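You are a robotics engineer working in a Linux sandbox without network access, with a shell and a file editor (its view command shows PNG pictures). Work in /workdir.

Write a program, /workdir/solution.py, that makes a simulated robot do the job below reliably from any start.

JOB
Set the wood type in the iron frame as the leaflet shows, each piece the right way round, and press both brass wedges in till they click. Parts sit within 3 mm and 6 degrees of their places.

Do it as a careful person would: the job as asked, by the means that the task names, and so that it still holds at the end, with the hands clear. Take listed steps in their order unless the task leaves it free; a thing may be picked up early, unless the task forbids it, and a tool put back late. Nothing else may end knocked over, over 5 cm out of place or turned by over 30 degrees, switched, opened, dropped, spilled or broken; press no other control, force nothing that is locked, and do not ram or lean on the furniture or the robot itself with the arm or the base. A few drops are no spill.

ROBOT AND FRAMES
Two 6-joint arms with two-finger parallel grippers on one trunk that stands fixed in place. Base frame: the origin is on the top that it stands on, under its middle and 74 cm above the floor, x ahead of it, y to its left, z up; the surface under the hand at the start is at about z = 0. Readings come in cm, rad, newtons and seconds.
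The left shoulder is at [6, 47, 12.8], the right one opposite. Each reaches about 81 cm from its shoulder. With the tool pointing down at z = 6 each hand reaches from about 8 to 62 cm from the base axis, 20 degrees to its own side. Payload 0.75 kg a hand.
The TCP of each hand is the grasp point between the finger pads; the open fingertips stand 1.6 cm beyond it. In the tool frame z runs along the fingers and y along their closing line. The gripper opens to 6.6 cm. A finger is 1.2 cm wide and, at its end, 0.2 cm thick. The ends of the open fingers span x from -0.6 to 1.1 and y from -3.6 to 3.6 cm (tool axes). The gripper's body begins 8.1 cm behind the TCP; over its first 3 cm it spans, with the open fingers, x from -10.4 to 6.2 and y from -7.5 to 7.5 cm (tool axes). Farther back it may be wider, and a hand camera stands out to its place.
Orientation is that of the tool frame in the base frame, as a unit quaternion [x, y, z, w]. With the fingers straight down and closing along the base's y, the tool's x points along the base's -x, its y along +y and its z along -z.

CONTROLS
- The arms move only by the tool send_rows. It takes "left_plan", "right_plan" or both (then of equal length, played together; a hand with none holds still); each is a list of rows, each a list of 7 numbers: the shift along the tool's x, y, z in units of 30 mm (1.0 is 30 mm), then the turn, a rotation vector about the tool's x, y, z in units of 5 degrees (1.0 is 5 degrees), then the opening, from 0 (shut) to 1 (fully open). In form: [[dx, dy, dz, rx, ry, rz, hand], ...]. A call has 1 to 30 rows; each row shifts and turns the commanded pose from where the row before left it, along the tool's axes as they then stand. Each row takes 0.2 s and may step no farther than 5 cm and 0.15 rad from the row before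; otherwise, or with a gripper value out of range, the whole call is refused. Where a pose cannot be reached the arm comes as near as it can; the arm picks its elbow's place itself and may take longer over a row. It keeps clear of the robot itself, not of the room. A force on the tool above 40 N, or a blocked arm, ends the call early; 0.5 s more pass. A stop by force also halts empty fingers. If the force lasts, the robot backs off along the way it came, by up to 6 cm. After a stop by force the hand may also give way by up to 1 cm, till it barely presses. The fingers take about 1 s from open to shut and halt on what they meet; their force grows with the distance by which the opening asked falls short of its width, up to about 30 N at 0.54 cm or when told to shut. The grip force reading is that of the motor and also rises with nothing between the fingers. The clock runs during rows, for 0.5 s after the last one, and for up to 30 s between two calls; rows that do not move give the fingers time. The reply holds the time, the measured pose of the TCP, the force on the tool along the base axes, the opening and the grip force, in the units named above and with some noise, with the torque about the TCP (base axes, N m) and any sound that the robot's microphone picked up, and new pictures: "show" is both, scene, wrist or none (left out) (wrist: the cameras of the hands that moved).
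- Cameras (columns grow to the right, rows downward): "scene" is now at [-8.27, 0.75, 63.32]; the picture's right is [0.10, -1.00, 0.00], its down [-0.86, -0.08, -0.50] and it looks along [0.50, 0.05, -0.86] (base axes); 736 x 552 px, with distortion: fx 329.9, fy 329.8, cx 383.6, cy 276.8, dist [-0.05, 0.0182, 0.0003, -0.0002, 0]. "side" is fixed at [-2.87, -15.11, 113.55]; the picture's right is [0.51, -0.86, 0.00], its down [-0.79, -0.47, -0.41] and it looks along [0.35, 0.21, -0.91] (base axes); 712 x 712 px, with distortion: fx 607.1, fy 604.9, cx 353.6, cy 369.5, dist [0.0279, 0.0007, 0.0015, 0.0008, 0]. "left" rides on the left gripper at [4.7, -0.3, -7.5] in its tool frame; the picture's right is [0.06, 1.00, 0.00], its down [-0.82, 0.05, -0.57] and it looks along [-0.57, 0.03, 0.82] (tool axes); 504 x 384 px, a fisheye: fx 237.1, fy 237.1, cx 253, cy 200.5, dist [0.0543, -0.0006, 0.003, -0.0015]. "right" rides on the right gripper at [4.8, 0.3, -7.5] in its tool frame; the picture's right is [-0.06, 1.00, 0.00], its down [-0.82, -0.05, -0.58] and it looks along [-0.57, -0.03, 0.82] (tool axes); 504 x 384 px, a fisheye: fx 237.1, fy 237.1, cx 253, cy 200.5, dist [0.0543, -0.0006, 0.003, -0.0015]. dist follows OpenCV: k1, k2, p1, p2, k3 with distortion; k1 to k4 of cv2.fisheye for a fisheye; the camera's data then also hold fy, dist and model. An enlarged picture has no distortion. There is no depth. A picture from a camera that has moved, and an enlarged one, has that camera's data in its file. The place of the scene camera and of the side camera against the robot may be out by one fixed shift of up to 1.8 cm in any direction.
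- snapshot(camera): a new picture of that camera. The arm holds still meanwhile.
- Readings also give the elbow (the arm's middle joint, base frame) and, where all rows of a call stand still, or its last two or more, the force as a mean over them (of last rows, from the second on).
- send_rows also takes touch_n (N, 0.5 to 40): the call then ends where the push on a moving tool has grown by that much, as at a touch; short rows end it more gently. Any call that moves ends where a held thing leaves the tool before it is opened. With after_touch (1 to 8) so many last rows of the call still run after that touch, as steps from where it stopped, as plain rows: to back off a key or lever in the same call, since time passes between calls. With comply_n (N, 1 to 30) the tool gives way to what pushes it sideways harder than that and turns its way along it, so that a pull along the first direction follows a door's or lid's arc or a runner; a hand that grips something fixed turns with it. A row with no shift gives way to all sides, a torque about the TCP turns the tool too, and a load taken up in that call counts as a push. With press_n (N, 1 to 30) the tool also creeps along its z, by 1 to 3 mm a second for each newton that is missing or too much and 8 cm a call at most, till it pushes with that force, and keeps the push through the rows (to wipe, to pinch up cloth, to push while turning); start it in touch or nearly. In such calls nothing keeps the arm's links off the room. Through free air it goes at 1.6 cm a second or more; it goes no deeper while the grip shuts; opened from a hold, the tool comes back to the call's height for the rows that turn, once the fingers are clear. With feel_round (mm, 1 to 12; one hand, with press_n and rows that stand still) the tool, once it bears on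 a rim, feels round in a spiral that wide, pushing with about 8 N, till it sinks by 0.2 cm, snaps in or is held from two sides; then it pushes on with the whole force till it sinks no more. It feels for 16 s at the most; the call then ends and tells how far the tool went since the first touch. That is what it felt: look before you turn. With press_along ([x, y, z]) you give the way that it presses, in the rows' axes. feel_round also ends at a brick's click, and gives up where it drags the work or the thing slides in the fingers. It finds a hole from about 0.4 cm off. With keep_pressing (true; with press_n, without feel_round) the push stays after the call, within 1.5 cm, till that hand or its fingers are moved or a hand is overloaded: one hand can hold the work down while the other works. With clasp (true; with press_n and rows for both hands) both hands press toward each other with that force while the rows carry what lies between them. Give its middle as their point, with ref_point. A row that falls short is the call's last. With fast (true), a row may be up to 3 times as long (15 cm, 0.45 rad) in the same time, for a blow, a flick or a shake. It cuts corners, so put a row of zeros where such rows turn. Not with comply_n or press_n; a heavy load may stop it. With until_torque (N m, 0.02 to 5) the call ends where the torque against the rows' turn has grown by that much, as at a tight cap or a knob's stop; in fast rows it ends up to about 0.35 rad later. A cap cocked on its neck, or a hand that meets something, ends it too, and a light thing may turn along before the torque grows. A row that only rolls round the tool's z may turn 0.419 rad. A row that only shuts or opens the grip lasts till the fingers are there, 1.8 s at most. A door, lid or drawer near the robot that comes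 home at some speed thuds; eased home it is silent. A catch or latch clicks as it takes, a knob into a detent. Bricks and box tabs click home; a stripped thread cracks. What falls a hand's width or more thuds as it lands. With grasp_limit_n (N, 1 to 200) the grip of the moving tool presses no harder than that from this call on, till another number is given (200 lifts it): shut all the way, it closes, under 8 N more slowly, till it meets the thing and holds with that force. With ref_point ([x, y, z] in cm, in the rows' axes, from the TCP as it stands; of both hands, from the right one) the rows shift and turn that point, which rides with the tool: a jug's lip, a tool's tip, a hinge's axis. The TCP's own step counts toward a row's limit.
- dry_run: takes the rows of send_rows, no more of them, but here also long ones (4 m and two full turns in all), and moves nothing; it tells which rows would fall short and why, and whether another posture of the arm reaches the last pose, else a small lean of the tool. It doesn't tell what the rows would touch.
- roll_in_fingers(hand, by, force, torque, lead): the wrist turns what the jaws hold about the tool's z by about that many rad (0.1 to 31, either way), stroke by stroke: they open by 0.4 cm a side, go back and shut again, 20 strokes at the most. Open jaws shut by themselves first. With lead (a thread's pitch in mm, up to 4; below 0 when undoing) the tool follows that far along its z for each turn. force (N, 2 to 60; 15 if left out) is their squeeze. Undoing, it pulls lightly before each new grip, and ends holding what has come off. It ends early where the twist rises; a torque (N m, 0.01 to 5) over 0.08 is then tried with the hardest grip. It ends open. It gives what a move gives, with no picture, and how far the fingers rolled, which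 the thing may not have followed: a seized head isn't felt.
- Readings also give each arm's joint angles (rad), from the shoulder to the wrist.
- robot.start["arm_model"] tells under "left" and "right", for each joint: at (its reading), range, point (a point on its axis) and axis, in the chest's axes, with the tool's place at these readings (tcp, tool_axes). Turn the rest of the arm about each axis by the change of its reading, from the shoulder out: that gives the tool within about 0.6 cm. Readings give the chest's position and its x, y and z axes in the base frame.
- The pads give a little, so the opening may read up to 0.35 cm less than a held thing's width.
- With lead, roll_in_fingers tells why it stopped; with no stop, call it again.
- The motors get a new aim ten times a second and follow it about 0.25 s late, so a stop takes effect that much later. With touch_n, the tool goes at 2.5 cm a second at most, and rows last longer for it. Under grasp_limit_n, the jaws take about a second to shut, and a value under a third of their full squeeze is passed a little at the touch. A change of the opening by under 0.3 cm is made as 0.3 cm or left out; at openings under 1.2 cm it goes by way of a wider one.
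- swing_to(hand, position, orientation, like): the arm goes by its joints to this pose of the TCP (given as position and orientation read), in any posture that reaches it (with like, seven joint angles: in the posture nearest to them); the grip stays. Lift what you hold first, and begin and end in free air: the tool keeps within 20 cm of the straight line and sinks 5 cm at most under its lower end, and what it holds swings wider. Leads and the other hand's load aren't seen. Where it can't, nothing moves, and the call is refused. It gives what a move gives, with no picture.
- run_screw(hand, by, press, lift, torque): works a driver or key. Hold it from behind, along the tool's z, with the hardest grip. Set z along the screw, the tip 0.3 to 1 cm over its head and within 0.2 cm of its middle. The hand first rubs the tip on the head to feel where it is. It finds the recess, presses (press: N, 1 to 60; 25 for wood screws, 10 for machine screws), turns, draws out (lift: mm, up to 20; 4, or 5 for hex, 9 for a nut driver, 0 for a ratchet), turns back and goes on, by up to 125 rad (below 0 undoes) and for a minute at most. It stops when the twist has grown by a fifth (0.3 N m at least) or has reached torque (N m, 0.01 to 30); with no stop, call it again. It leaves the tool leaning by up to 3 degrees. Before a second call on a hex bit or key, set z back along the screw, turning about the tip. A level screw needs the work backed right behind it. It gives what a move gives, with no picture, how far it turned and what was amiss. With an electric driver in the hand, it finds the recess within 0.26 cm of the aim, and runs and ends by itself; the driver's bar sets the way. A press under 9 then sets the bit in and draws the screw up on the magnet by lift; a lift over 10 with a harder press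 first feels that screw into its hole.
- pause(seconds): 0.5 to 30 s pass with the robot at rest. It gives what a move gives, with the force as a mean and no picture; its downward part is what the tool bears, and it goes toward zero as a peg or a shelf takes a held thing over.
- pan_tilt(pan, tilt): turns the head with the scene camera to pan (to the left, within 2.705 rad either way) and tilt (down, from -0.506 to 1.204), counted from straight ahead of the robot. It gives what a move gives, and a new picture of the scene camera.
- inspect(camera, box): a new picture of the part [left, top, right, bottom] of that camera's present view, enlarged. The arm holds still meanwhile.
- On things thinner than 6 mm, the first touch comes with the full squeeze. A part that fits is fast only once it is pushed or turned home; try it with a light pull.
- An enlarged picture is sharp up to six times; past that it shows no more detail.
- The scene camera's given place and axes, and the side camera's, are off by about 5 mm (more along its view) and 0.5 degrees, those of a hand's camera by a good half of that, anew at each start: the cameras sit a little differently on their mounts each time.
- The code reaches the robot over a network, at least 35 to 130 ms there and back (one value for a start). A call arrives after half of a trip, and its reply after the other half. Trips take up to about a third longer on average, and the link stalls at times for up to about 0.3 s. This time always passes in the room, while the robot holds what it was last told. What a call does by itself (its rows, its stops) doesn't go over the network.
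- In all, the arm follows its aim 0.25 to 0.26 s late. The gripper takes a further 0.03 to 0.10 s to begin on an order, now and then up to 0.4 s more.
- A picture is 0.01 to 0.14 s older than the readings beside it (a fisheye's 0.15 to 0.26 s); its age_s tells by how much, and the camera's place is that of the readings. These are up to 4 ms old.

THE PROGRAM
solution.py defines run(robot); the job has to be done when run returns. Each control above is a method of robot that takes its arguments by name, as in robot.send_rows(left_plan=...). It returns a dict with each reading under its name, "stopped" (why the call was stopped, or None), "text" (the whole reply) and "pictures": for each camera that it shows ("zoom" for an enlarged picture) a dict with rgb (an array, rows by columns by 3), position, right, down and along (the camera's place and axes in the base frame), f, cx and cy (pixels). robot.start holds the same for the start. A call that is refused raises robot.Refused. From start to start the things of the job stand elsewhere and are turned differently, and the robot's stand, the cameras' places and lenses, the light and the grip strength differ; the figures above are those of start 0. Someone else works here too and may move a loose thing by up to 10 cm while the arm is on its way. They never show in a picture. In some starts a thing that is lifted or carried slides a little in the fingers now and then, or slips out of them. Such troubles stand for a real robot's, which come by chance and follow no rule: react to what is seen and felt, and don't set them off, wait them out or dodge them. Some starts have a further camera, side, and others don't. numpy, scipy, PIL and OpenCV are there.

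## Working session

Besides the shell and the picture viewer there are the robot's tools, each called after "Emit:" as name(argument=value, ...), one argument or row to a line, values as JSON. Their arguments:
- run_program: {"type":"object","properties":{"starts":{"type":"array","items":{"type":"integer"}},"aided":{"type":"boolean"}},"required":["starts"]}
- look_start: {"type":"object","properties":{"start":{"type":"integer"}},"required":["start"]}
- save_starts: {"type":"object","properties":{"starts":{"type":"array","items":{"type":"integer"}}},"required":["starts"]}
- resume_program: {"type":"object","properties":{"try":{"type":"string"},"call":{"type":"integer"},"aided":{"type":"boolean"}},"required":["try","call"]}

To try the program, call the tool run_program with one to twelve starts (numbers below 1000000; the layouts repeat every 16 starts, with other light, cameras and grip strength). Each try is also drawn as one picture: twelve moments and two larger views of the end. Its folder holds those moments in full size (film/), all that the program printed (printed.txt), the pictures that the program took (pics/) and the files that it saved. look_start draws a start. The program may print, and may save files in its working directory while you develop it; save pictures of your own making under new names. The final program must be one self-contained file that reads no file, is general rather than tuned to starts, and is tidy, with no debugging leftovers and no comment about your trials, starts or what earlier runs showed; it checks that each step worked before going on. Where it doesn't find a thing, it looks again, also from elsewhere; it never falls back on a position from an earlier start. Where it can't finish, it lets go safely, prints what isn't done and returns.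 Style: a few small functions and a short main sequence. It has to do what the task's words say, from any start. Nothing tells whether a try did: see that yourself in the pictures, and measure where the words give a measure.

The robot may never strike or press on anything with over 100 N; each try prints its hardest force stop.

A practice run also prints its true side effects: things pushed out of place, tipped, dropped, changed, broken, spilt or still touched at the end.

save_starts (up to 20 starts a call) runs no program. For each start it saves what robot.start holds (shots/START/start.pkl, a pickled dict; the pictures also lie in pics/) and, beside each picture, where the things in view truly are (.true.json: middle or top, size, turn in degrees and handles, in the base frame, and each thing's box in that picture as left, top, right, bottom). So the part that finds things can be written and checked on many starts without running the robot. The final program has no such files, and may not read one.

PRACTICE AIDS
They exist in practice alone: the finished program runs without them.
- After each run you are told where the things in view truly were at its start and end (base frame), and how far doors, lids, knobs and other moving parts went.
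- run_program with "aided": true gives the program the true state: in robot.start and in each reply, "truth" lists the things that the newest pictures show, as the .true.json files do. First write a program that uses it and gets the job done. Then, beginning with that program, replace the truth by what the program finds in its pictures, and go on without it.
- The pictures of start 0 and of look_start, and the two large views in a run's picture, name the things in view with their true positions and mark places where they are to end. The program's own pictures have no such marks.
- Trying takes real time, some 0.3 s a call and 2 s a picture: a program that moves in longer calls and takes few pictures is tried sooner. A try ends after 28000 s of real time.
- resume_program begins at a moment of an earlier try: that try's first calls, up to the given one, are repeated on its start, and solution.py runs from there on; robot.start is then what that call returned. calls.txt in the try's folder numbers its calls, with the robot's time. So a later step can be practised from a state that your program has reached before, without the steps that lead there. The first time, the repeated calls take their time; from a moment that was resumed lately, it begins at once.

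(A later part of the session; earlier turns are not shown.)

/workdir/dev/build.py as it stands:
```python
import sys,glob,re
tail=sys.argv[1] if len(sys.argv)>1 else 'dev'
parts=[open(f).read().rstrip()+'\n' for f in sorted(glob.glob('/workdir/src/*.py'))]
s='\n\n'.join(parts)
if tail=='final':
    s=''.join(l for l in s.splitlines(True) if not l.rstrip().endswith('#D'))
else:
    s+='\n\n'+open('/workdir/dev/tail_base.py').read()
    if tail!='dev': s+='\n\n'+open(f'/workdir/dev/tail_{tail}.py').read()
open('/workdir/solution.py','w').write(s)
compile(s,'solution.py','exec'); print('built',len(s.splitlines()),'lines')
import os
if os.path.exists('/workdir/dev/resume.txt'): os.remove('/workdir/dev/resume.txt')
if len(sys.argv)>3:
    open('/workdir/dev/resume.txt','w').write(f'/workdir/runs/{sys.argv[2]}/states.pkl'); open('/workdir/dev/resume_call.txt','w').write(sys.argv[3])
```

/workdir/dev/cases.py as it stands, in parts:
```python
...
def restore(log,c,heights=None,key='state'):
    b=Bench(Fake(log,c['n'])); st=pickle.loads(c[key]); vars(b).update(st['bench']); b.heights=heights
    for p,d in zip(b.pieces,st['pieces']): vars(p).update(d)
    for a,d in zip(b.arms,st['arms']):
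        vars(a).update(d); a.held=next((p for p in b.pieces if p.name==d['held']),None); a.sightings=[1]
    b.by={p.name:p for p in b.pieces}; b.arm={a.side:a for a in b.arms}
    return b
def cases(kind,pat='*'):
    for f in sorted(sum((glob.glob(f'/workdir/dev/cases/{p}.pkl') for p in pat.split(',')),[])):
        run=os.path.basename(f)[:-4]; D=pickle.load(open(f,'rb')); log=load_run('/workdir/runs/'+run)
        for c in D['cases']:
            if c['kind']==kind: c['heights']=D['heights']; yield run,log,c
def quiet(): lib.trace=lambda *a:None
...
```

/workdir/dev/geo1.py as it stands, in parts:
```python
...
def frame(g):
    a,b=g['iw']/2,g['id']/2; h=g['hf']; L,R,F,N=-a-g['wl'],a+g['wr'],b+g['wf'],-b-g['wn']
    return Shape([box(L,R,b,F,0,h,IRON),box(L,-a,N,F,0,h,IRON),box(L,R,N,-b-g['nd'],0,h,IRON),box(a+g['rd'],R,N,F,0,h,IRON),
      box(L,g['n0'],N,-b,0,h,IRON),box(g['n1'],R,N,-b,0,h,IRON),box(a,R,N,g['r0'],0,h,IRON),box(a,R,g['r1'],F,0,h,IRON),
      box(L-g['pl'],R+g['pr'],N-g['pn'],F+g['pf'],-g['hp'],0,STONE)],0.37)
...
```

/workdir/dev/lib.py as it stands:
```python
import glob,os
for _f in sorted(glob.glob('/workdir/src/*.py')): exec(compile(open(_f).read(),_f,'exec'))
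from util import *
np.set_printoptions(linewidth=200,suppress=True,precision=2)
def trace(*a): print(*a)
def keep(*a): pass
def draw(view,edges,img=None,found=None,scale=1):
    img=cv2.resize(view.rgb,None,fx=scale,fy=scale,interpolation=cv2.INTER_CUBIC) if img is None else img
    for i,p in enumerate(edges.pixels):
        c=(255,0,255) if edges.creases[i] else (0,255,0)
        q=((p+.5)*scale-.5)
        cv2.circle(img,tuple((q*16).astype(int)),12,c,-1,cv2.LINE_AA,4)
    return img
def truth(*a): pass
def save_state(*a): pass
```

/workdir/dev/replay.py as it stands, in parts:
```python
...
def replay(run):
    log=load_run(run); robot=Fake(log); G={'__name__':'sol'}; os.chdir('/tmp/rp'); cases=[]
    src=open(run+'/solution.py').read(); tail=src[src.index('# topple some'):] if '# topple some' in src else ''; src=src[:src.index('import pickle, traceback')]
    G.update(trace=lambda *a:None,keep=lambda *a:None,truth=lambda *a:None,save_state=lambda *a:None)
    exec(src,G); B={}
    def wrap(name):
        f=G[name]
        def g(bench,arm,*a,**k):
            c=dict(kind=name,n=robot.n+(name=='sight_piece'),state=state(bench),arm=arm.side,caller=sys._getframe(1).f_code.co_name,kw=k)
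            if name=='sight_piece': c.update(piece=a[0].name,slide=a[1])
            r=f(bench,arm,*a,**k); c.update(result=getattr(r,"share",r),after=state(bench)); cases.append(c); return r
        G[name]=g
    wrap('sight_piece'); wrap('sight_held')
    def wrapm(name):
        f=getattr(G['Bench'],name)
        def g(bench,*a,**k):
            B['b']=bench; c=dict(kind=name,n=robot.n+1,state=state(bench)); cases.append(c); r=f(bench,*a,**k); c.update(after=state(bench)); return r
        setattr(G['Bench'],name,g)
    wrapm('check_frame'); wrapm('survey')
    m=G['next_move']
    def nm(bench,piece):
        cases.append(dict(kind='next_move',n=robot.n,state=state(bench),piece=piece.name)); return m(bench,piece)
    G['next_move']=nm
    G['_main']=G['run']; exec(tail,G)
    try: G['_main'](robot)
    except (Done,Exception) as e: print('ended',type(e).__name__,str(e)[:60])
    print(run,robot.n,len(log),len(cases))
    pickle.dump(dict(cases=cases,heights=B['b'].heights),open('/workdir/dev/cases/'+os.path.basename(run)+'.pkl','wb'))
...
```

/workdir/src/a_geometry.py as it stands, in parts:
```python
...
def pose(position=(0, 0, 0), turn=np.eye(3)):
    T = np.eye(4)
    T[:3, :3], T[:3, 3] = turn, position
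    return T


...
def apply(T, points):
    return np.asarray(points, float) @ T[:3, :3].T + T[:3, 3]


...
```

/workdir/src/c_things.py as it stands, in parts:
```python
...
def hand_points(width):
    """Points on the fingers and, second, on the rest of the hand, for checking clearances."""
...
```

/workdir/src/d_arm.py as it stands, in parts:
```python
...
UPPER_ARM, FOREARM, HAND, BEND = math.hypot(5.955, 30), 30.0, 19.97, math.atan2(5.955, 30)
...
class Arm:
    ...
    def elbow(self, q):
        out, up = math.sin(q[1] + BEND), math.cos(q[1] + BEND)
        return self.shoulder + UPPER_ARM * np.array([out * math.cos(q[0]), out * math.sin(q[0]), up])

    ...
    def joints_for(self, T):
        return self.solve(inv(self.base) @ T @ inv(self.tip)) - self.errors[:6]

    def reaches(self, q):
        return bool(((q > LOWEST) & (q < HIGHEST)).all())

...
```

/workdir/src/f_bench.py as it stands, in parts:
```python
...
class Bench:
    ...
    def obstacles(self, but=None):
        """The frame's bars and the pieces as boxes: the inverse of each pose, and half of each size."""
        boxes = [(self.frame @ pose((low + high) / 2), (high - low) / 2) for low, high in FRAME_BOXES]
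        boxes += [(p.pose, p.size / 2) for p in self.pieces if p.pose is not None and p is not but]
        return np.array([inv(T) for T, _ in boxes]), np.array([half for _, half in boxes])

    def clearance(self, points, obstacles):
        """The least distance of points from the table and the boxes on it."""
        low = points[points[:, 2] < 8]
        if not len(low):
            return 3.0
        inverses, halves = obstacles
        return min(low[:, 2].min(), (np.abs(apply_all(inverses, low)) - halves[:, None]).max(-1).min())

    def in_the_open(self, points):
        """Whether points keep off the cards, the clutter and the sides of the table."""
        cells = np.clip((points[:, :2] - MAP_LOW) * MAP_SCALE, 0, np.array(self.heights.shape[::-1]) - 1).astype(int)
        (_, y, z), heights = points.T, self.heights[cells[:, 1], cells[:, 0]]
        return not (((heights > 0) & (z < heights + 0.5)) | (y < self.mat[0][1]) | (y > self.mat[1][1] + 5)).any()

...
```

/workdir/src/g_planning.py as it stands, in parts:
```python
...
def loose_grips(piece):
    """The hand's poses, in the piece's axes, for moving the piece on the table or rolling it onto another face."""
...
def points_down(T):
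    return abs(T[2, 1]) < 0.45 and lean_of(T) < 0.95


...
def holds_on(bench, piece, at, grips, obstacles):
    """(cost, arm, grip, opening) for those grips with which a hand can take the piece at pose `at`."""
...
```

```bash
cd /workdir/dev && export OMP_NUM_THREADS=1; sed -i "s/tail=src\[src.index('# topple some'):\] if '# topple some' in src else ''/tail=next((src[src.index(k):] for k in ('# topple some','# drop some') if k in src),'')/" replay.py; (time python replay.py 023 2>&1 | grep -v Looking | grep -v "Not done" | tail) 2>&1; cat > t_tmp.py <<'EOF'
from cases import *
import time
quiet()
run,log,c=list(cases('next_move','023_start0'))[1]
b=restore(log,c,c['heights']); p=b.by[c['piece']]; ob=b.obstacles(but=p); print(p.pose)
H=list(holds_on(b,p,p.pose,loose_grips(p),ob)); print(len(H))
for cost,arm,g,o in H: print(round(cost,2),arm.side,(p.pose@g)[:3,3],(p.pose@g)[:3,2],(p.pose@g)[:3,0],o)
for arm,g in product(b.arms,loose_grips(p)):
    T=p.pose@g
    if points_down(T) and abs(g[0,3])==6 and T[1,3]*arm.shoulder[1]>0 and arm.side=='left':
        q=arm.joints_for(T); f,bd=(apply(T,x) for x in hand_points(3.3)); fore=np.linspace(apply(T, (0, 0, -HAND)), arm.elbow(q), 6)
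        print(arm.side,T[:3,2],T[:3,0],q,arm.reaches(q),b.in_the_open(f),b.in_the_open(bd),b.clearance(f,ob).round(2),np.round(b.clearance(bd,ob),2))
h=b.heights
for y in (0,5,10,15,20,25,30): print(y,[ (x,round(float(h[(y+85)*3,(x+10)*3]),1)) for x in range(54,68,2)])
EOF
python t_tmp.py
```

```text
/workdir/runs/023_start0 194 195 17
/workdir/runs/023_start1 495 496 88
/workdir/runs/023_start5 388 389 47
/workdir/runs/023_start6 847 848 143

real	9m36.726s
user	9m28.341s
sys	0m6.661s
[[ 0.12 -0.    0.99 53.09]
 [ 0.99  0.   -0.12  7.09]
 [-0.    1.    0.    0.63]
 [ 0.    0.    0.    1.  ]]
0
left [-0.1  -0.78 -0.62] [ 0.07  0.61 -0.79] [-0.36  0.85  1.19 -1.02  1.16  1.8 ] True False False 0.23 1.16
left [-0.1  -0.78 -0.62] [ 0.07  0.61 -0.79] [-0.56  1.02  0.86 -0.97  1.09  1.52] True False False 0.23 1.16
left [-0.07 -0.61 -0.79] [ 0.1   0.78 -0.62] [-0.42  0.83  1.1  -0.71  1.15  1.53] True False False 0.32 3.6
left [-0.07 -0.61 -0.79] [ 0.1   0.78 -0.62] [-0.62  1.07  0.63 -0.62  1.21  1.21] True False False 0.32 3.01
left [-0.04 -0.32 -0.95] [ 0.11  0.94 -0.33] [-0.53  0.88  0.88 -0.31  1.3   1.2 ] True False False 0.46 6.58
left [-0.04 -0.32 -0.95] [ 0.11  0.94 -0.33] [-0.71  1.24  0.19 -0.27  1.57  0.93] False False False 0.46 6.58
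left [ 0. -0. -1.] [ 0.12  0.99 -0.  ] [-0.64  1.12  0.39  0.01  1.68  1.01] False False False 0.63 3.0
left [ 0. -0. -1.] [ 0.12  0.99 -0.  ] [-0.8   1.23  0.19  0.01  1.77  0.85] False False False 0.63 3.0
left [ 0.04  0.32 -0.95] [0.11 0.94 0.33] [-0.73  1.25  0.19  0.29  1.94  0.97] False False False 0.46 4.54
left [ 0.04  0.32 -0.95] [0.11 0.94 0.33] [-0.87  1.26  0.19  0.26  1.96  0.83] False False False 0.46 4.15
left [ 0.07  0.61 -0.79] [0.1  0.78 0.62] [-0.81  1.31  0.19  0.56  2.09  0.99] False False False 0.32 1.37
left [ 0.07  0.61 -0.79] [0.1  0.78 0.62] [-0.93  1.31  0.19  0.51  2.15  0.87] False False False 0.32 1.37
left [ 0.1   0.78 -0.62] [0.07 0.61 0.79] [-0.85  1.36  0.19  0.77  2.19  1.03] False False False 0.23 -2.23
left [ 0.1   0.78 -0.62] [0.07 0.61 0.79] [-0.96  1.36  0.19  0.71  2.27  0.93] False False False 0.23 -2.23
left [-0.1  -0.78 -0.62] [-0.07 -0.61  0.79] [-0.35  0.86  1.2  -1.04  1.16 -1.32] True False False 0.23 -2.23
left [-0.1  -0.78 -0.62] [-0.07 -0.61  0.79] [-0.55  1.02  0.88 -0.99  1.08 -1.59] True False False 0.23 -2.23
left [-0.07 -0.61 -0.79] [-0.1  -0.78  0.62] [-0.41  0.83  1.12 -0.73  1.14 -1.59] True False False 0.32 1.37
left [-0.07 -0.61 -0.79] [-0.1  -0.78  0.62] [-0.61  1.05  0.68 -0.64  1.19 -1.9 ] True False False 0.32 1.37
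left [-0.04 -0.32 -0.95] [-0.11 -0.94  0.33] [-0.52  0.87  0.91 -0.32  1.28 -1.92] True False False 0.46 6.15
left [-0.04 -0.32 -0.95] [-0.11 -0.94  0.33] [-0.7   1.24  0.19 -0.28  1.56 -2.2 ] False False False 0.46 5.92
left [ 0. -0. -1.] [-0.12 -0.99  0.  ] [-0.63  1.07  0.49  0.    1.62 -2.12] True False False 0.63 3.0
left [ 0. -0. -1.] [-0.12 -0.99  0.  ] [-0.79  1.23  0.19  0.    1.76 -2.28] False False False 0.63 3.0
left [ 0.04  0.32 -0.95] [-0.11 -0.94 -0.33] [-0.72  1.24  0.19  0.28  1.93 -2.16] False False False 0.46 6.58
left [ 0.04  0.32 -0.95] [-0.11 -0.94 -0.33] [-0.86  1.26  0.19  0.26  1.96 -2.3 ] False False False 0.46 5.4
left [ 0.07  0.61 -0.79] [-0.1  -0.78 -0.62] [-0.8   1.3   0.19  0.56  2.09 -2.14] False False False 0.32 2.84
left [ 0.07  0.61 -0.79] [-0.1  -0.78 -0.62] [-0.93  1.31  0.19  0.51  2.14 -2.27] False False False 0.32 2.84
left [ 0.1   0.78 -0.62] [-0.07 -0.61 -0.79] [-0.84  1.35  0.19  0.77  2.19 -2.1 ] False False False 0.23 1.16
left [ 0.1   0.78 -0.62] [-0.07 -0.61 -0.79] [-0.96  1.35  0.19  0.71  2.26 -2.21] False False False 0.23 0.95
0 [(54, 2.5), (56, 7.0), (58, 13.0), (60, 19.0), (62, 25.0), (64, 28.0), (66, 28.0)]
5 [(54, 2.5), (56, 7.0), (58, 13.0), (60, 19.0), (62, 25.0), (64, 28.0), (66, 28.0)]
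10 [(54, 0.0), (56, 2.5), (58, 2.5), (60, 2.5), (62, 2.5), (64, 2.5), (66, 2.5)]
15 [(54, 0.0), (56, 4.0), (58, 10.0), (60, 16.0), (62, 22.0), (64, 28.0), (66, 28.0)]
20 [(54, 0.0), (56, 2.5), (58, 7.0), (60, 13.0), (62, 19.0), (64, 25.0), (66, 28.0)]
25 [(54, 0.0), (56, 0.0), (58, 5.0), (60, 11.0), (62, 17.0), (64, 23.0), (66, 28.0)]
30 [(54, 0.0), (56, 0.0), (58, 3.0), (60, 9.0), (62, 15.0), (64, 21.0), (66, 27.0)]
```

```bash
cd /workdir
grep -A40 HIDDEN runs/023_start1/trace.txt | grep -v -e settle -e route -e "] frame" | tail -12; python dev/build.py
```

```text
[25 29] HIDDEN T block [34.87 23.16  1.15]
[28 39] fingers left 0.98 [ 0.35  0.13 -0.27 -0.    0.    0.  ]
[46 94] errors [ 1.49 -0.23 -0.21 -1.77  2.47  0.1 ] [ 0.68 -0.72  0.27] [-0.13  0.57 -0.32]
[52 112] fingers right 0.95 [ 0.4  -0.12 -0.49 -0.   -0.    0.  ]
built 1935 lines
```

Emit:
run_program(
  starts=[37,38,39,40,41,42,43,44,45,46,51,67],
  aided=true,
)

```text
start 37: the program ran to its end; ended at 1159 s after 556 calls; force stops 0; side effects: none; picture: runs/024_start37/film.png
truly, at the start (base frame, cm): star type block middle [30.4, 51.4, 1.2], turned 11.0 degrees; letter s type block middle [42.5, 21.4, 1.2], turned 95.0 degrees; letter k type block middle [11.1, -4.9, 1.2], turned 170.0 degrees; letter n type block middle [46.9, 47.4, 1.2], turned 147.0 degrees; letter a type block middle [35.9, 46.1, 1.2], turned -174.0 degrees; letter h type block middle [24.7, 28.0, 1.2], turned 139.0 degrees; letter t type block middle [29.9, 35.7, 1.2], turned 12.0 degrees; heart type block middle [11.5, 12.6, 1.2], turned 73.0 degrees; diamond border strip middle [32.2, -18.4, 1.2], turned 174.0 degrees; spacing stick middle [21.5, -24.0, 0.7], turned 174.0 degrees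; spacing stick middle [26.9, -36.1, 0.7], turned 2.0 degrees; long brass wedge middle [10.2, -30.6, 0.9], turned 83.0 degrees; short brass wedge middle [42.0, -49.1, 0.9], turned 38.0 degrees; leaflet middle [58.7, -19.4, 13.3], turned -85.0 degrees; type layout card middle [58.1, 22.6, 10.7], turned -84.0 degrees
truly, at the end (base frame, cm): star type block middle [30.0, 9.5, 3.2], turned -90.0 degrees; letter s type block middle [30.0, 7.1, 3.2], turned 90.0 degrees; letter k type block middle [30.1, 4.5, 3.2], turned -90.0 degrees; letter n type block middle [30.1, 1.8, 3.2], turned 90.0 degrees; letter a type block middle [30.1, -1.1, 3.2], turned -90.0 degrees; letter h type block middle [30.1, -3.9, 3.2], turned 90.0 degrees; letter t type block middle [30.1, -6.4, 3.2], turned -90.0 degrees; heart type block middle [30.1, -8.7, 3.2], turned -90.0 degrees; diamond border strip middle [35.0, 0.0, 3.2], turned -90.0 degrees; spacing stick middle [26.9, 0.0, 2.7], turned -90.0 degrees; spacing stick middle [33.3, 0.0, 2.7], turned -90.0 degrees; long brass wedge middle [24.9, 0.0, 3.1], turned 90.0 degrees; short brass wedge middle [30.1, -10.9, 3.1], turned -89.0 degrees
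Looking again, because the diamond strip is not where it was.
Looking again, because the diamond strip is not where it was.
The type is set, and both wedges have clicked.

start 38: the program ran to its end; ended at 1173 s after 543 calls; force stops 0; side effects: none; picture: runs/024_start38/film.png
truly, at the start (base frame, cm): star type block middle [22.8, 20.4, 1.2], turned 3.0 degrees; letter s type block middle [38.4, 39.7, 1.2], turned -99.0 degrees; letter k type block middle [31.9, 49.5, 1.2], turned -15.0 degrees; letter n type block middle [27.1, 35.9, 1.2], turned 74.0 degrees; letter a type block middle [47.8, 21.7, 1.2], turned 113.0 degrees; letter h type block middle [10.5, 3.6, 1.2], turned -81.0 degrees; letter t type block middle [29.4, 24.4, 1.2], turned -47.0 degrees; heart type block middle [43.2, 8.6, 1.2], turned 148.0 degrees; diamond border strip middle [27.4, -21.7, 1.2], turned 5.0 degrees; spacing stick middle [32.3, -27.0, 0.7], turned -5.0 degrees; spacing stick middle [34.0, -51.0, 0.7], turned -11.0 degrees; long brass wedge middle [23.1, -34.0, 0.9], turned 112.0 degrees; short brass wedge middle [34.6, -40.4, 0.9], turned -153.0 degrees; leaflet middle [58.6, -25.7, 13.3], turned -83.0 degrees; type layout card middle [62.2, 19.2, 10.7], turned -86.0 degrees
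truly, at the end (base frame, cm): star type block middle [30.1, 9.5, 3.2], turned -90.0 degrees; letter s type block middle [30.1, 7.1, 3.2], turned -90.0 degrees; letter k type block middle [30.1, 4.5, 3.2], turned -90.0 degrees; letter n type block middle [30.1, 1.8, 3.2], turned 90.0 degrees; letter a type block middle [30.1, -1.1, 3.2], turned -90.0 degrees; letter h type block middle [30.1, -3.9, 3.2], turned -90.0 degrees; letter t type block middle [30.1, -6.4, 3.2], turned -90.0 degrees; heart type block middle [30.1, -8.7, 3.2], turned -90.0 degrees; diamond border strip middle [35.0, 0.0, 3.2], turned -90.0 degrees; spacing stick middle [33.3, 0.0, 2.7], turned -90.0 degrees; spacing stick middle [27.0, 0.0, 2.7], turned 90.0 degrees; long brass wedge middle [24.9, 0.0, 3.1], turned 90.0 degrees; short brass wedge middle [30.1, -10.9, 3.1], turned -90.0 degrees; leaflet middle [58.6, -25.7, 13.3], turned -83.0 degrees; ink pad middle [56.5, -56.0, 0.8], turned -82.0 degrees
Looking again, because the heart block is not where it was.
The type is set, and both wedges have clicked.

start 39: the program ran to its end; ended at 1183 s after 557 calls; force stops 0; side effects: none; picture: runs/024_start39/film.png
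truly, at the start (base frame, cm): star type block middle [45.9, 22.9, 1.2], turned -166.0 degrees; letter s type block middle [29.6, 51.0, 1.2], turned -19.0 degrees; letter k type block middle [18.9, 33.2, 1.2], turned -153.0 degrees; letter n type block middle [22.1, 24.7, 1.2], turned 104.0 degrees; letter a type block middle [46.4, 50.4, 1.2], turned -133.0 degrees; letter h type block middle [32.6, 32.5, 1.2], turned -113.0 degrees; letter t type block middle [37.8, 38.6, 1.2], turned 27.0 degrees; heart type block middle [39.7, 57.7, 1.2], turned 154.0 degrees; diamond border strip middle [41.9, -21.3, 1.2], turned 119.0 degrees; spacing stick middle [14.1, -28.9, 0.7], turned -85.0 degrees; spacing stick middle [36.6, -43.2, 0.7], turned -151.0 degrees; long brass wedge middle [19.7, -12.0, 0.9], turned 48.0 degrees; short brass wedge middle [20.9, -20.6, 0.9], turned -176.0 degrees; leaflet middle [61.7, -19.2, 13.3], turned -88.0 degrees; type layout card middle [60.0, 23.8, 10.7], turned -82.0 degrees
truly, at the end (base frame, cm): star type block middle [35.2, 14.5, 3.2], turned -90.0 degrees; letter s type block middle [35.2, 12.1, 3.2], turned -90.0 degrees; letter k type block middle [35.1, 9.5, 3.2], turned -90.0 degrees; letter n type block middle [35.1, 6.8, 3.2], turned 90.0 degrees; letter a type block middle [35.2, 3.9, 3.2], turned -90.0 degrees; letter h type block middle [35.1, 1.1, 3.2], turned -90.0 degrees; letter t type block middle [35.1, -1.4, 3.2], turned -90.0 degrees; heart type block middle [35.1, -3.7, 3.2], turned -90.0 degrees; diamond border strip middle [40.0, 5.0, 3.2], turned 90.0 degrees; spacing stick middle [32.0, 5.0, 2.7], turned 90.0 degrees; spacing stick middle [38.3, 5.0, 2.7], turned -90.0 degrees; long brass wedge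 middle [30.0, 5.0, 3.1], turned 90.0 degrees; short brass wedge middle [35.1, -5.9, 3.1], turned -90.0 degrees
Looking again, because the far stick is not where it was.
The type is set, and both wedges have clicked.

start 40: the program ran to its end; ended at 1099 s after 517 calls; force stops 0; side effects: none; picture: runs/024_start40/film.png
truly, at the start (base frame, cm): star type block middle [14.6, -9.7, 1.2], turned -105.0 degrees; letter s type block middle [22.2, 30.8, 1.2], turned -51.0 degrees; letter k type block middle [23.2, 24.3, 1.2], turned -2.0 degrees; letter n type block middle [36.6, 44.0, 1.2], turned 98.0 degrees; letter a type block middle [28.8, 21.1, 1.2], turned -176.0 degrees; letter h type block middle [11.0, 32.9, 1.2], turned 69.0 degrees; letter t type block middle [51.5, 28.4, 1.2], turned 115.0 degrees; heart type block middle [43.5, 13.6, 1.2], turned 31.0 degrees; diamond border strip middle [18.8, -25.1, 1.2], turned -62.0 degrees; spacing stick middle [37.4, -28.1, 0.7], turned -162.0 degrees; spacing stick middle [35.1, -51.3, 0.7], turned -118.0 degrees; long brass wedge middle [22.4, -39.9, 0.9], turned 44.0 degrees; short brass wedge middle [44.6, -42.7, 0.9], turned -78.0 degrees; type layout card middle [64.6, 20.4, 10.7], turned -88.0 degrees; leaflet middle [65.1, -24.9, 13.3], turned -93.0 degrees
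truly, at the end (base frame, cm): star type block middle [35.1, 4.5, 3.2], turned -90.0 degrees; letter s type block middle [35.1, 2.1, 3.2], turned 90.0 degrees; letter k type block middle [35.1, -0.5, 3.2], turned -90.0 degrees; letter n type block middle [35.1, -3.2, 3.2], turned 90.0 degrees; letter a type block middle [35.1, -6.1, 3.2], turned -90.0 degrees; letter h type block middle [35.1, -8.9, 3.2], turned -90.0 degrees; letter t type block middle [35.1, -11.4, 3.2], turned -90.0 degrees; heart type block middle [35.1, -13.7, 3.2], turned -90.0 degrees; diamond border strip middle [39.9, -5.0, 3.2], turned -90.0 degrees; spacing stick middle [38.3, -5.0, 2.7], turned -90.0 degrees; spacing stick middle [31.9, -5.0, 2.7], turned -90.0 degrees; long brass wedge middle [29.9, -5.0, 3.1], turned 90.0 degrees; short brass wedge middle [35.1, -15.9, 3.1], turned -90.0 degrees
The type is set, and both wedges have clicked.

start 41: the program ran to its end; ended at 1397 s after 639 calls; force stops 0; side effects: none; picture: runs/024_start41/film.png
truly, at the start (base frame, cm): star type block middle [46.3, 6.0, 1.2], turned 133.0 degrees; letter s type block middle [23.8, 6.8, 1.2], turned -91.0 degrees; letter k type block middle [47.2, 15.9, 1.2], turned -57.0 degrees; letter n type block middle [16.4, 31.7, 1.2], turned -45.0 degrees; letter a type block middle [33.6, 7.5, 1.2], turned -10.0 degrees; letter h type block middle [17.5, 0.9, 1.2], turned -30.0 degrees; letter t type block middle [21.7, 22.7, 1.2], turned -76.0 degrees; heart type block middle [33.8, 29.0, 1.2], turned 129.0 degrees; diamond border strip middle [39.5, -42.8, 1.2], turned -95.0 degrees; spacing stick middle [30.5, -63.3, 0.7], turned -2.0 degrees; spacing stick middle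 [18.4, -33.5, 0.7], turned -29.0 degrees; long brass wedge middle [46.0, -37.6, 0.9], turned 108.0 degrees; short brass wedge middle [44.8, -54.0, 0.9], turned -54.0 degrees; leaflet middle [61.2, -35.6, 13.3], turned -95.0 degrees; type layout card middle [65.7, 7.7, 10.7], turned -96.0 degrees
truly, at the end (base frame, cm): star type block middle [35.1, -5.5, 3.2], turned -90.0 degrees; letter s type block middle [35.1, -7.9, 3.2], turned -90.0 degrees; letter k type block middle [35.1, -10.5, 3.2], turned -90.0 degrees; letter n type block middle [35.1, -13.2, 3.2], turned 90.0 degrees; letter a type block middle [35.1, -16.1, 3.2], turned -90.0 degrees; letter h type block middle [35.1, -18.9, 3.2], turned -90.0 degrees; letter t type block middle [35.1, -21.4, 3.2], turned -90.0 degrees; heart type block middle [35.1, -23.7, 3.2], turned -90.0 degrees; diamond border strip middle [39.9, -15.0, 3.2], turned -90.0 degrees; spacing stick middle [38.3, -15.0, 2.7], turned 90.0 degrees; spacing stick middle [32.0, -15.1, 2.7], turned -90.0 degrees; long brass wedge middle [29.9, -15.0, 3.1], turned 91.0 degrees; short brass wedge middle [35.1, -25.9, 3.1], turned -90.0 degrees; leaflet middle [61.2, -35.6, 13.3], turned -95.0 degrees
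Looking again, because the left hand met something on its way down.
The type is set, and both wedges have clicked.

start 42: the program ran to its end; ended at 1244 s after 582 calls; force stops 0; side effects: none; picture: runs/024_start42/film.png
truly, at the start (base frame, cm): star type block middle [40.7, 50.3, 1.2], turned -178.0 degrees; letter s type block middle [25.0, 36.6, 1.2], turned -72.0 degrees; letter k type block middle [46.2, 25.1, 1.2], turned -132.0 degrees; letter n type block middle [30.8, 55.0, 1.2], turned -113.0 degrees; letter a type block middle [12.0, 32.2, 1.2], turned 89.0 degrees; letter h type block middle [14.0, 8.0, 1.2], turned 54.0 degrees; letter t type block middle [27.4, 28.4, 1.2], turned -122.0 degrees; heart type block middle [41.6, 36.5, 1.2], turned 33.0 degrees; diamond border strip middle [27.5, -13.1, 1.2], turned -6.0 degrees; spacing stick middle [38.9, -21.6, 0.7], turned 172.0 degrees; spacing stick middle [26.3, -30.3, 0.7], turned 11.0 degrees; long brass wedge middle [28.2, -38.9, 0.9], turned -132.0 degrees; short brass wedge middle [46.4, -38.0, 0.9], turned 108.0 degrees; ink pad middle [61.5, -51.0, 0.8], turned -82.0 degrees; type layout card middle [65.6, 30.0, 10.7], turned -93.0 degrees; leaflet middle [64.1, -14.2, 13.3], turned -93.0 degrees
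truly, at the end (base frame, cm): star type block middle [35.1, 14.5, 3.2], turned -90.0 degrees; letter s type block middle [35.1, 12.1, 3.2], turned -90.0 degrees; letter k type block middle [35.1, 9.5, 3.2], turned -90.0 degrees; letter n type block middle [35.1, 6.8, 3.2], turned 90.0 degrees; letter a type block middle [35.1, 3.9, 3.2], turned -90.0 degrees; letter h type block middle [35.1, 1.1, 3.2], turned 90.0 degrees; letter t type block middle [35.1, -1.4, 3.2], turned -90.0 degrees; heart type block middle [35.1, -3.7, 3.2], turned -90.0 degrees; diamond border strip middle [40.0, 5.0, 3.2], turned 90.0 degrees; spacing stick middle [38.3, 5.0, 2.7], turned 90.0 degrees; spacing stick middle [32.0, 5.0, 2.7], turned -90.0 degrees; long brass wedge middle [30.0, 5.0, 3.1], turned 89.0 degrees; short brass wedge middle [35.1, -5.8, 3.1], turned -90.0 degrees
Looking again, because the right arm was stopped: stopped in row 9 (right hand): the held thing left the tool; the commanded pose is now the measured one.
The type is set, and both wedges have clicked.

start 43: the program ran to its end; ended at 1412 s after 656 calls; force stops 0; side effects: none; picture: runs/024_start43/film.png
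truly, at the start (base frame, cm): star type block middle [47.2, 8.6, 1.2], turned 170.0 degrees; letter s type block middle [27.1, 21.9, 1.2], turned 16.0 degrees; letter k type block middle [14.8, -4.6, 1.2], turned 5.0 degrees; letter n type block middle [14.1, 25.0, 1.2], turned -110.0 degrees; letter a type block middle [24.2, 32.8, 1.2], turned -70.0 degrees; letter h type block middle [45.6, 0.4, 1.2], turned -12.0 degrees; letter t type block middle [40.1, 18.7, 1.2], turned 27.0 degrees; heart type block middle [45.5, 23.9, 1.2], turned 88.0 degrees; diamond border strip middle [40.6, -18.8, 1.2], turned 45.0 degrees; spacing stick middle [9.8, -17.8, 0.7], turned 142.0 degrees; spacing stick middle [34.3, -51.0, 0.7], turned 2.0 degrees; long brass wedge middle [24.2, -39.5, 0.9], turned -94.0 degrees; short brass wedge middle [40.5, -33.7, 0.9], turned 109.0 degrees; leaflet middle [60.5, -20.8, 13.3], turned -91.0 degrees; type layout card middle [61.4, 20.9, 10.7], turned -85.0 degrees
truly, at the end (base frame, cm): star type block middle [30.1, 9.5, 3.2], turned -90.0 degrees; letter s type block middle [30.1, 7.1, 3.2], turned 90.0 degrees; letter k type block middle [30.1, 4.5, 3.2], turned -90.0 degrees; letter n type block middle [30.1, 1.8, 3.2], turned -90.0 degrees; letter a type block middle [30.1, -1.1, 3.2], turned -90.0 degrees; letter h type block middle [30.1, -3.9, 3.2], turned -90.0 degrees; letter t type block middle [30.1, -6.4, 3.2], turned -90.0 degrees; heart type block middle [30.1, -8.7, 3.2], turned -90.0 degrees; diamond border strip middle [34.9, 0.0, 3.2], turned 90.0 degrees; spacing stick middle [26.9, 0.0, 2.7], turned 90.0 degrees; spacing stick middle [33.3, 0.0, 2.7], turned 90.0 degrees; long brass wedge middle [24.9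, 0.0, 3.1], turned 90.0 degrees; short brass wedge middle [30.1, -10.8, 3.1], turned -91.0 degrees
Looking again, because the right arm was stopped: stopped in row 11 (right hand): the held thing left the tool; the commanded pose is now the measured one.
Looking again, because the left arm was stopped: stopped in row 30 (left hand): the held thing left the tool; the commanded pose is now the measured one.
The type is set, and both wedges have clicked.

start 44: the program ran to its end; ended at 1501 s after 738 calls; force stops 0; side effects: none; picture: runs/024_start44/film.png
truly, at the start (base frame, cm): star type block middle [27.9, 49.1, 1.2], turned 172.0 degrees; letter s type block middle [42.8, 14.3, 1.2], turned 163.0 degrees; letter k type block middle [44.1, -1.0, 1.2], turned -146.0 degrees; letter n type block middle [15.2, 27.1, 1.2], turned -4.0 degrees; letter a type block middle [36.1, 19.9, 1.2], turned -88.0 degrees; letter h type block middle [40.4, 37.2, 1.2], turned -163.0 degrees; letter t type block middle [18.1, 10.6, 1.2], turned -86.0 degrees; heart type block middle [24.5, 39.3, 1.2], turned -11.0 degrees; diamond border strip middle [30.6, -36.1, 1.2], turned 171.0 degrees; spacing stick middle [21.8, -24.8, 0.7], turned 0.0 degrees; spacing stick middle [23.7, -29.5, 0.7], turned 179.0 degrees; long brass wedge middle [24.1, -44.9, 0.9], turned 93.0 degrees; short brass wedge middle [30.9, -44.1, 0.9], turned 30.0 degrees; type layout card middle [57.0, 26.0, 10.7], turned -99.0 degrees; leaflet middle [60.4, -20.0, 13.3], turned -87.0 degrees
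truly, at the end (base frame, cm): star type block middle [30.1, 9.5, 3.2], turned -90.0 degrees; letter s type block middle [30.1, 7.1, 3.2], turned -90.0 degrees; letter k type block middle [30.1, 4.5, 3.2], turned -90.0 degrees; letter n type block middle [30.1, 1.8, 3.2], turned -90.0 degrees; letter a type block middle [30.1, -1.1, 3.2], turned -90.0 degrees; letter h type block middle [30.1, -3.9, 3.2], turned -90.0 degrees; letter t type block middle [30.1, -6.4, 3.2], turned -90.0 degrees; heart type block middle [30.1, -8.7, 3.2], turned -91.0 degrees; diamond border strip middle [35.0, 0.0, 3.2], turned -90.0 degrees; spacing stick middle [33.3, 0.0, 2.7], turned -90.0 degrees; spacing stick middle [26.9, -0.1, 2.7], turned -90.0 degrees; long brass wedge middle [24.9, 0.0, 3.1], turned 90.0 degrees; short brass wedge middle [30.1, -10.9, 3.1], turned -90.0 degrees; type layout card middle [57.0, 26.0, 10.7], turned -99.0 degrees; ink pad middle [56.5, -56.0, 0.8], turned -82.0 degrees
Looking again, because the right arm was stopped: stopped in row 10 (right hand): the held thing left the tool; the commanded pose is now the measured one.
Looking again, because the H block does not go into the frame.
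The type is set, and both wedges have clicked.

start 45: the program ran to its end; ended at 1213 s after 596 calls; force stops 0; side effects: none; picture: runs/024_start45/film.png
truly, at the start (base frame, cm): star type block middle [18.0, 12.2, 1.2], turned 102.0 degrees; letter s type block middle [13.2, 30.3, 1.2], turned 135.0 degrees; letter k type block middle [43.8, -11.0, 1.2], turned -11.0 degrees; letter n type block middle [33.7, 18.9, 1.2], turned -18.0 degrees; letter a type block middle [40.2, 48.0, 1.2], turned 140.0 degrees; letter h type block middle [16.8, -9.2, 1.2], turned 154.0 degrees; letter t type block middle [23.3, 23.3, 1.2], turned 147.0 degrees; heart type block middle [43.4, -1.0, 1.2], turned 10.0 degrees; diamond border strip middle [34.8, -20.5, 1.2], turned 4.0 degrees; spacing stick middle [28.2, -27.4, 0.7], turned -14.0 degrees; spacing stick middle [35.2, -41.8, 0.7], turned -15.0 degrees; long brass wedge middle [10.9, -32.6, 0.9], turned -18.0 degrees; short brass wedge middle [31.4, -34.9, 0.9], turned 106.0 degrees; type layout card middle [57.5, 26.1, 10.7], turned -85.0 degrees; leaflet middle [58.3, -19.8, 13.3], turned -89.0 degrees
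truly, at the end (base frame, cm): star type block middle [30.1, 9.5, 3.2], turned -90.0 degrees; letter s type block middle [30.1, 7.1, 3.2], turned 90.0 degrees; letter k type block middle [30.1, 4.5, 3.2], turned -90.0 degrees; letter n type block middle [30.1, 1.8, 3.2], turned -90.0 degrees; letter a type block middle [30.1, -1.1, 3.2], turned -90.0 degrees; letter h type block middle [30.1, -3.9, 3.2], turned 90.0 degrees; letter t type block middle [30.1, -6.4, 3.2], turned -90.0 degrees; heart type block middle [30.0, -8.7, 3.2], turned -90.0 degrees; diamond border strip middle [35.0, 0.0, 3.2], turned -90.0 degrees; spacing stick middle [26.9, 0.0, 2.7], turned 90.0 degrees; spacing stick middle [33.3, 0.0, 2.7], turned -90.0 degrees; long brass wedge middle [24.9, 0.0, 3.1], turned 90.0 degrees; short brass wedge middle [30.1, -10.9, 3.1], turned -90.0 degrees; type layout card middle [57.5, 26.1, 10.7], turned -85.0 degrees
Looking again, because the heart block was not seen in its place.
The type is set, and both wedges have clicked.

start 46: the program ran to its end; ended at 1417 s after 649 calls; force stops 0; side effects: none; picture: runs/024_start46/film.png
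truly, at the start (base frame, cm): star type block middle [31.7, 10.8, 1.2], turned -139.0 degrees; letter s type block middle [26.5, 19.4, 1.2], turned -134.0 degrees; letter k type block middle [15.6, 0.5, 1.2], turned 17.0 degrees; letter n type block middle [36.5, 21.1, 1.2], turned 164.0 degrees; letter a type block middle [32.6, 35.6, 1.2], turned 47.0 degrees; letter h type block middle [45.5, -0.5, 1.2], turned 149.0 degrees; letter t type block middle [19.7, 28.8, 1.2], turned 151.0 degrees; heart type block middle [15.6, 35.7, 1.2], turned -132.0 degrees; diamond border strip middle [13.3, -26.1, 1.2], turned 3.0 degrees; spacing stick middle [28.5, -34.0, 0.7], turned 2.0 degrees; spacing stick middle [38.4, -54.8, 0.7], turned 104.0 degrees; long brass wedge middle [19.3, -41.9, 0.9], turned 119.0 degrees; short brass wedge middle [29.7, -52.2, 0.9], turned 15.0 degrees; type layout card middle [60.5, 13.3, 10.7], turned -87.0 degrees; leaflet middle [56.6, -28.7, 13.3], turned -89.0 degrees
truly, at the end (base frame, cm): star type block middle [30.1, -0.5, 3.2], turned -90.0 degrees; letter s type block middle [30.1, -2.9, 3.2], turned -90.0 degrees; letter k type block middle [30.1, -5.5, 3.2], turned -90.0 degrees; letter n type block middle [30.1, -8.2, 3.2], turned -90.0 degrees; letter a type block middle [30.1, -11.1, 3.2], turned -90.0 degrees; letter h type block middle [30.1, -13.9, 3.2], turned 90.0 degrees; letter t type block middle [30.1, -16.4, 3.2], turned -90.0 degrees; heart type block middle [30.1, -18.7, 3.2], turned -90.0 degrees; diamond border strip middle [34.9, -10.0, 3.2], turned -90.0 degrees; spacing stick middle [26.9, -10.0, 2.7], turned 90.0 degrees; spacing stick middle [33.3, -10.0, 2.7], turned 90.0 degrees; long brass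 wedge middle [24.9, -10.0, 3.1], turned -90.0 degrees; short brass wedge middle [30.1, -20.9, 3.1], turned -90.0 degrees; leaflet middle [56.6, -28.7, 13.3], turned -89.0 degrees
Looking again, because the diamond strip is not where it was.
Looking again, because the star block is not where it was.
The type is set, and both wedges have clicked.

start 51: the program ran to its end; ended at 1018 s after 477 calls; force stops 0; side effects: none; picture: runs/024_start51/film.png
truly, at the start (base frame, cm): star type block middle [18.3, 33.9, 1.2], turned -60.0 degrees; letter s type block middle [37.1, 22.2, 1.2], turned 88.0 degrees; letter k type block middle [38.6, 33.8, 1.2], turned -112.0 degrees; letter n type block middle [25.9, 31.5, 1.2], turned 153.0 degrees; letter a type block middle [38.3, 14.6, 1.2], turned -6.0 degrees; letter h type block middle [32.2, 27.7, 1.2], turned -152.0 degrees; letter t type block middle [39.3, -4.3, 1.2], turned -25.0 degrees; heart type block middle [27.4, 20.2, 1.2], turned 8.0 degrees; diamond border strip middle [10.7, 1.0, 1.2], turned -91.0 degrees; spacing stick middle [5.8, -23.5, 0.7], turned -159.0 degrees; spacing stick middle [29.0, -52.0, 0.7], turned 21.0 degrees; long brass wedge middle [29.6, -40.8, 0.9], turned 40.0 degrees; short brass wedge middle [29.4, -27.7, 0.9], turned 124.0 degrees; leaflet middle [54.3, -24.2, 13.3], turned -93.0 degrees; type layout card middle [55.3, 19.9, 10.7], turned -100.0 degrees
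truly, at the end (base frame, cm): star type block middle [25.0, 9.5, 3.2], turned -90.0 degrees; letter s type block middle [25.1, 7.1, 3.2], turned 90.0 degrees; letter k type block middle [25.1, 4.5, 3.2], turned -90.0 degrees; letter n type block middle [25.1, 1.8, 3.2], turned 90.0 degrees; letter a type block middle [25.1, -1.1, 3.2], turned -90.0 degrees; letter h type block middle [25.1, -3.9, 3.2], turned -90.0 degrees; letter t type block middle [25.1, -6.4, 3.2], turned -90.0 degrees; heart type block middle [25.1, -8.7, 3.2], turned -90.0 degrees; diamond border strip middle [30.0, 0.0, 3.2], turned 90.0 degrees; spacing stick middle [21.9, 0.0, 2.7], turned -90.0 degrees; spacing stick middle [28.3, 0.0, 2.7], turned 90.0 degrees; long brass wedge middle [19.9, 0.0, 3.1], turned -90.0 degrees; short brass wedge middle [25.1, -10.9, 3.1], turned -90.0 degrees; ink pad middle [51.5, -56.0, 0.8], turned -82.0 degrees; leaflet middle [54.3, -24.2, 13.3], turned -93.0 degrees
The type is set, and both wedges have clicked.

start 67: the program ran to its end; ended at 1053 s after 513 calls; force stops 0; side effects: none; picture: runs/024_start67/film.png
truly, at the start (base frame, cm): star type block middle [18.3, 33.9, 1.2], turned -60.0 degrees; letter s type block middle [37.1, 22.2, 1.2], turned 88.0 degrees; letter k type block middle [38.6, 33.8, 1.2], turned -112.0 degrees; letter n type block middle [25.9, 31.5, 1.2], turned 153.0 degrees; letter a type block middle [38.3, 14.6, 1.2], turned -6.0 degrees; letter h type block middle [32.2, 27.7, 1.2], turned -152.0 degrees; letter t type block middle [39.3, -4.3, 1.2], turned -25.0 degrees; heart type block middle [27.4, 20.2, 1.2], turned 8.0 degrees; diamond border strip middle [10.7, 1.0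, 1.2], turned -91.0 degrees; spacing stick middle [5.8, -23.5, 0.7], turned -159.0 degrees; spacing stick middle [29.0, -52.0, 0.7], turned 21.0 degrees; long brass wedge middle [29.6, -40.8, 0.9], turned 40.0 degrees; short brass wedge middle [29.4, -27.7, 0.9], turned 124.0 degrees; leaflet middle [54.3, -24.2, 13.3], turned -93.0 degrees; type layout card middle [55.3, 19.9, 10.7], turned -100.0 degrees
truly, at the end (base frame, cm): star type block middle [25.1, 9.5, 3.2], turned -90.0 degrees; letter s type block middle [25.1, 7.1, 3.2], turned 90.0 degrees; letter k type block middle [25.1, 4.5, 3.2], turned -90.0 degrees; letter n type block middle [25.1, 1.8, 3.2], turned 90.0 degrees; letter a type block middle [25.1, -1.1, 3.2], turned -90.0 degrees; letter h type block middle [25.1, -3.9, 3.2], turned -90.0 degrees; letter t type block middle [25.1, -6.4, 3.2], turned -90.0 degrees; heart type block middle [25.1, -8.7, 3.2], turned -90.0 degrees; diamond border strip middle [29.9, 0.0, 3.2], turned 90.0 degrees; spacing stick middle [21.9, 0.0, 2.7], turned -90.0 degrees; spacing stick middle [28.3, 0.0, 2.7], turned 90.0 degrees; long brass wedge middle [19.9, 0.0, 3.1], turned -90.0 degrees; short brass wedge middle [25.1, -10.9, 3.1], turned -91.0 degrees; leaflet middle [54.3, -24.2, 13.3], turned -93.0 degrees; ink pad middle [51.5, -56.0, 0.8], turned -82.0 degrees
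The type is set, and both wedges have clicked.
```

```bash
cd /workdir
f() { grep -v -e match -e route -e "  check " -e merits -e "] scene" -e "] check" runs/024_start$1/trace.txt | cut -c1-150; }; f 41 | grep -B9 TROUBLE; echo; f 44 | grep -v -e settle | grep -B28 "TROUBLE the H"; echo; f 45 | grep -v settle| grep -B8 -A2 TROUBLE; echo; f 43 | grep -v settle | grep -B3 -A2 TROUBLE
```

```text
[295 633] settle left [ 0.11 -0.06  0.05] [ 0.   -5.13  0.    0.   -3.22  2.59]
[296 634] settle left [0.04 0.1  0.03] [ 0.    0.    0.    0.   -2.63  0.  ]
[297 635] settle left [ 0.02 -0.08 -0.03] [ 0.    0.    0.   -2.06 -1.91  1.36]
[298 637] gripped N block 4.07 4.20 [ 0.07  0.05  0.02 -0.06  0.28 -0.11]
[302 652] held N block 0.84 210 [ 0.03  0.01 -0.01 -0.03 -1.5   0.02]
[303 654] settle left [-0.17  0.07 -0.51] [0.   5.87 2.15 0.   0.48 0.  ]
[304 655] settle left [ 0.31 -0.47  1.05] [  0.     4.23 -35.41   3.76   0.     0.  ]
[305 656] settle left [ 0.15 -0.24  0.47] [  0.     4.94 -22.1    1.61   8.19   0.  ]
[306 657] settle left [ 0.15 -0.24  0.49] [  0.     4.83 -22.56   0.     8.68   0.  ]
[307 658] TROUBLE the left hand met something on its way down

[355 697] piece H block 0.97 283 1.00 [40.22 38.07  1.14] [ 0.37  0.22 -0.  ]
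[358 701] piece H block 0.99 258 0.97 [40.24 38.07  1.11] [ 0.01 -0.   -0.04]
[360 704] gripped H block 4.08 4.20 [ 0.1  -0.05  0.16  0.19  0.02  0.04]
[364 717] held H block 0.84 148 [ 0.09 -0.    0.07 -0.03 -0.37  0.01]
[368 721] held H block 0.79 137 [ 0.1  -0.    0.06 -0.01 -0.45  0.  ]
[368 721] frame left 0.88 139 [-0.04 -0.04 -0.01  0.13  0.    0.01]
[371 725] touch [ 0.29 -1.56 -0.25] [ 1.05 -0.12  1.38] aim [0.6 0.  0. ] [ 1.5 -4.7 14.3] 1.07
[371 725]    TRUE letter h type block [29.5, -4.7, 4.9] 90.00 tilt 10 true-believed [0.79 0.46 0.12]
[372 726] touch [ 0.61 -1.56 -0.19] [ 0.17 -0.27  1.37] aim [-0.25  0.    0.  ] [  5.7 -14.5   4.8] 1.14
[372 726]    TRUE letter h type block [29.4, -3.9, 4.9] 90.00 tilt 13 true-believed [0.86 0.51 0.13]
[375 729]    slip? 0.59 95 0.58 92
[375 729] held H block 0.59 95 [ 0.01 -0.01  0.19 -0.03 12.44 -0.03]
[379 738]    slip? 0.40 74 0.41 70
[379 738] held H block 0.40 74 [ 0.2  -0.01  0.03 -0.05 -5.91  0.08]
[379 738] frame left 0.93 130 [-0.   -0.04  0.    0.15  0.01 -0.  ]
[387 754] touch [ 0.77 -1.58 -0.3 ] [ 0.97 -0.08  1.55] aim [0.6 0.  0. ] [ 2.6 -7.  18. ] 0.93
[387 754]    TRUE letter h type block [29.6, -4.5, 5.2] 90.00 tilt 23 true-believed [0.67 0.53 0.25]
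[388 755] touch [ 0.78 -1.42 -0.43] [ 0.09 -0.11  1.58] aim [-0.25  0.    0.  ] [  5.6 -14.2   8.5] 1.00
[388 755]    TRUE letter h type block [29.6, -3.6, 5.2] 90.00 tilt 24 true-believed [0.64 0.54 0.22]
[391 758]    slip? 0.39 66 0.58 93
[391 758] held H block 0.58 93 [ 0.67  0.01 -0.48 -0.23 13.34  0.2 ]
[397 771]    slip? 0.31 52 0.35 57
[397 771] held H block 0.31 52 [ 0.    0.02 -0.01 -0.08  0.79  0.02]
[397 771] frame left 0.92 137 [ 0.   -0.   -0.02  0.16 -0.   -0.03]
[406 781] touch [ 0.45 -1.5  -0.32] [ 1.2  -0.19  1.24] aim [0.6 0.  0. ] [-0.3 -2.9 13.8] 1.42
[406 781]    TRUE letter h type block [29.4, -4.0, 5.2] 89.00 tilt 13 true-believed [-0.06  0.43  0.56]
[407 783] touch [ 0.43 -1.77 -0.56] [ 0.51 -0.2   1.27] aim [-0.25  0.    0.  ] [  5.7 -13.2   4.2] 1.45
[407 783]    TRUE letter h type block [29.4, -3.4, 5.3] 89.00 tilt 13 true-believed [0.02 0.43 0.63]
[407 783] TROUBLE the H block does not go into the frame

[415 846] frame right 0.77 191 [-0.01 -0.02  0.    0.08  0.02 -0.01]
[420 854] touch [ 0.15 -0.1   0.25] [ 0.59 -0.13  0.43] aim [0.47 0.   0.  ] [-1.3 -3.6 11.3] 1.21
[420 854]    TRUE heart type block [29.7, -9.6, 4.3] -90.00 tilt 13 true-believed [1.75 0.23 0.47]
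[421 855] touch [-0.51  0.17 -0.11] [-0.21 -0.07 -0.2 ] aim [-0.25  0.    0.  ] [-5.2 -9.5 -0.5] 1.16
[421 855]    TRUE heart type block [29.7, -8.8, 3.8] -90.00 tilt 15 true-believed [1.76 0.18 0.6 ]
[424 858] piece heart block 0.31 32 0.13 [29.64 -7.83  3.17] [ 0.14 -0.78  0.02]
[424 858] in frame heart block [-0.21 -0.49  0.   -0.    0.   -0.11]
[424 858]    TRUE heart type block [29.7, -9.3, 3.2] -90.00 tilt 0 true-believed [2.26 0.18 0.05]
[424 858] TROUBLE the heart block was not seen in its place
[434 886] frame right 0.86 120 [-0.08  0.02 -0.03  0.24  0.18 -0.04]
[445 900] pushed [-0.11 -4.99  0.82] [ 0.  -4.4  0.8] [ -6.1 -10.6   1.2] 0.59

[72 181] piece diamond strip 0.81 525 0.80 [ 39.55 -19.98   0.99] [ 0.14  0.19 -0.15]
[75 186] piece diamond strip 0.85 502 0.75 [ 39.52 -19.97   0.98] [-0.03  0.01 -0.01]
[77 189] gripped diamond strip 1.08 1.25 [-0.03  0.03 -0.08  0.01 -0.01 -0.01]
[78 193] TROUBLE the right arm was stopped: stopped in row 11 (right hand): the held thing left the tool; the commanded pose is now the measured one
[104 215] MOVE diamond strip right [22.  0. 16.] 4.07 3.90 19.00 48.04
[108 238] piece diamond strip 0.91 359 1.00 [ 38.56 -18.95   0.66] [0.22 0.16 0.04]
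--
[113 246] gripped diamond strip 2.21 2.30 [-0.03 -0.07  0.06  0.12  0.09 -0.07]
[117 258] held diamond strip 0.97 237 [-0.03 -0.06  0.03  0.15 -0.05 -0.47]
[125 290] gripped diamond strip 1.08 1.25 [ 0.15 -0.11 -0.07  0.4   0.03 -0.4 ]
[134 332] TROUBLE the left arm was stopped: stopped in row 30 (left hand): the held thing left the tool; the commanded pose is now the measured one
[159 358] MOVE diamond strip left [22.  0. 16.] 3.63 3.90 19.00 48.04
[162 375] piece diamond strip 0.93 377 1.00 [13.86 16.72  0.73] [ 0.09 -0.    0.11]
```

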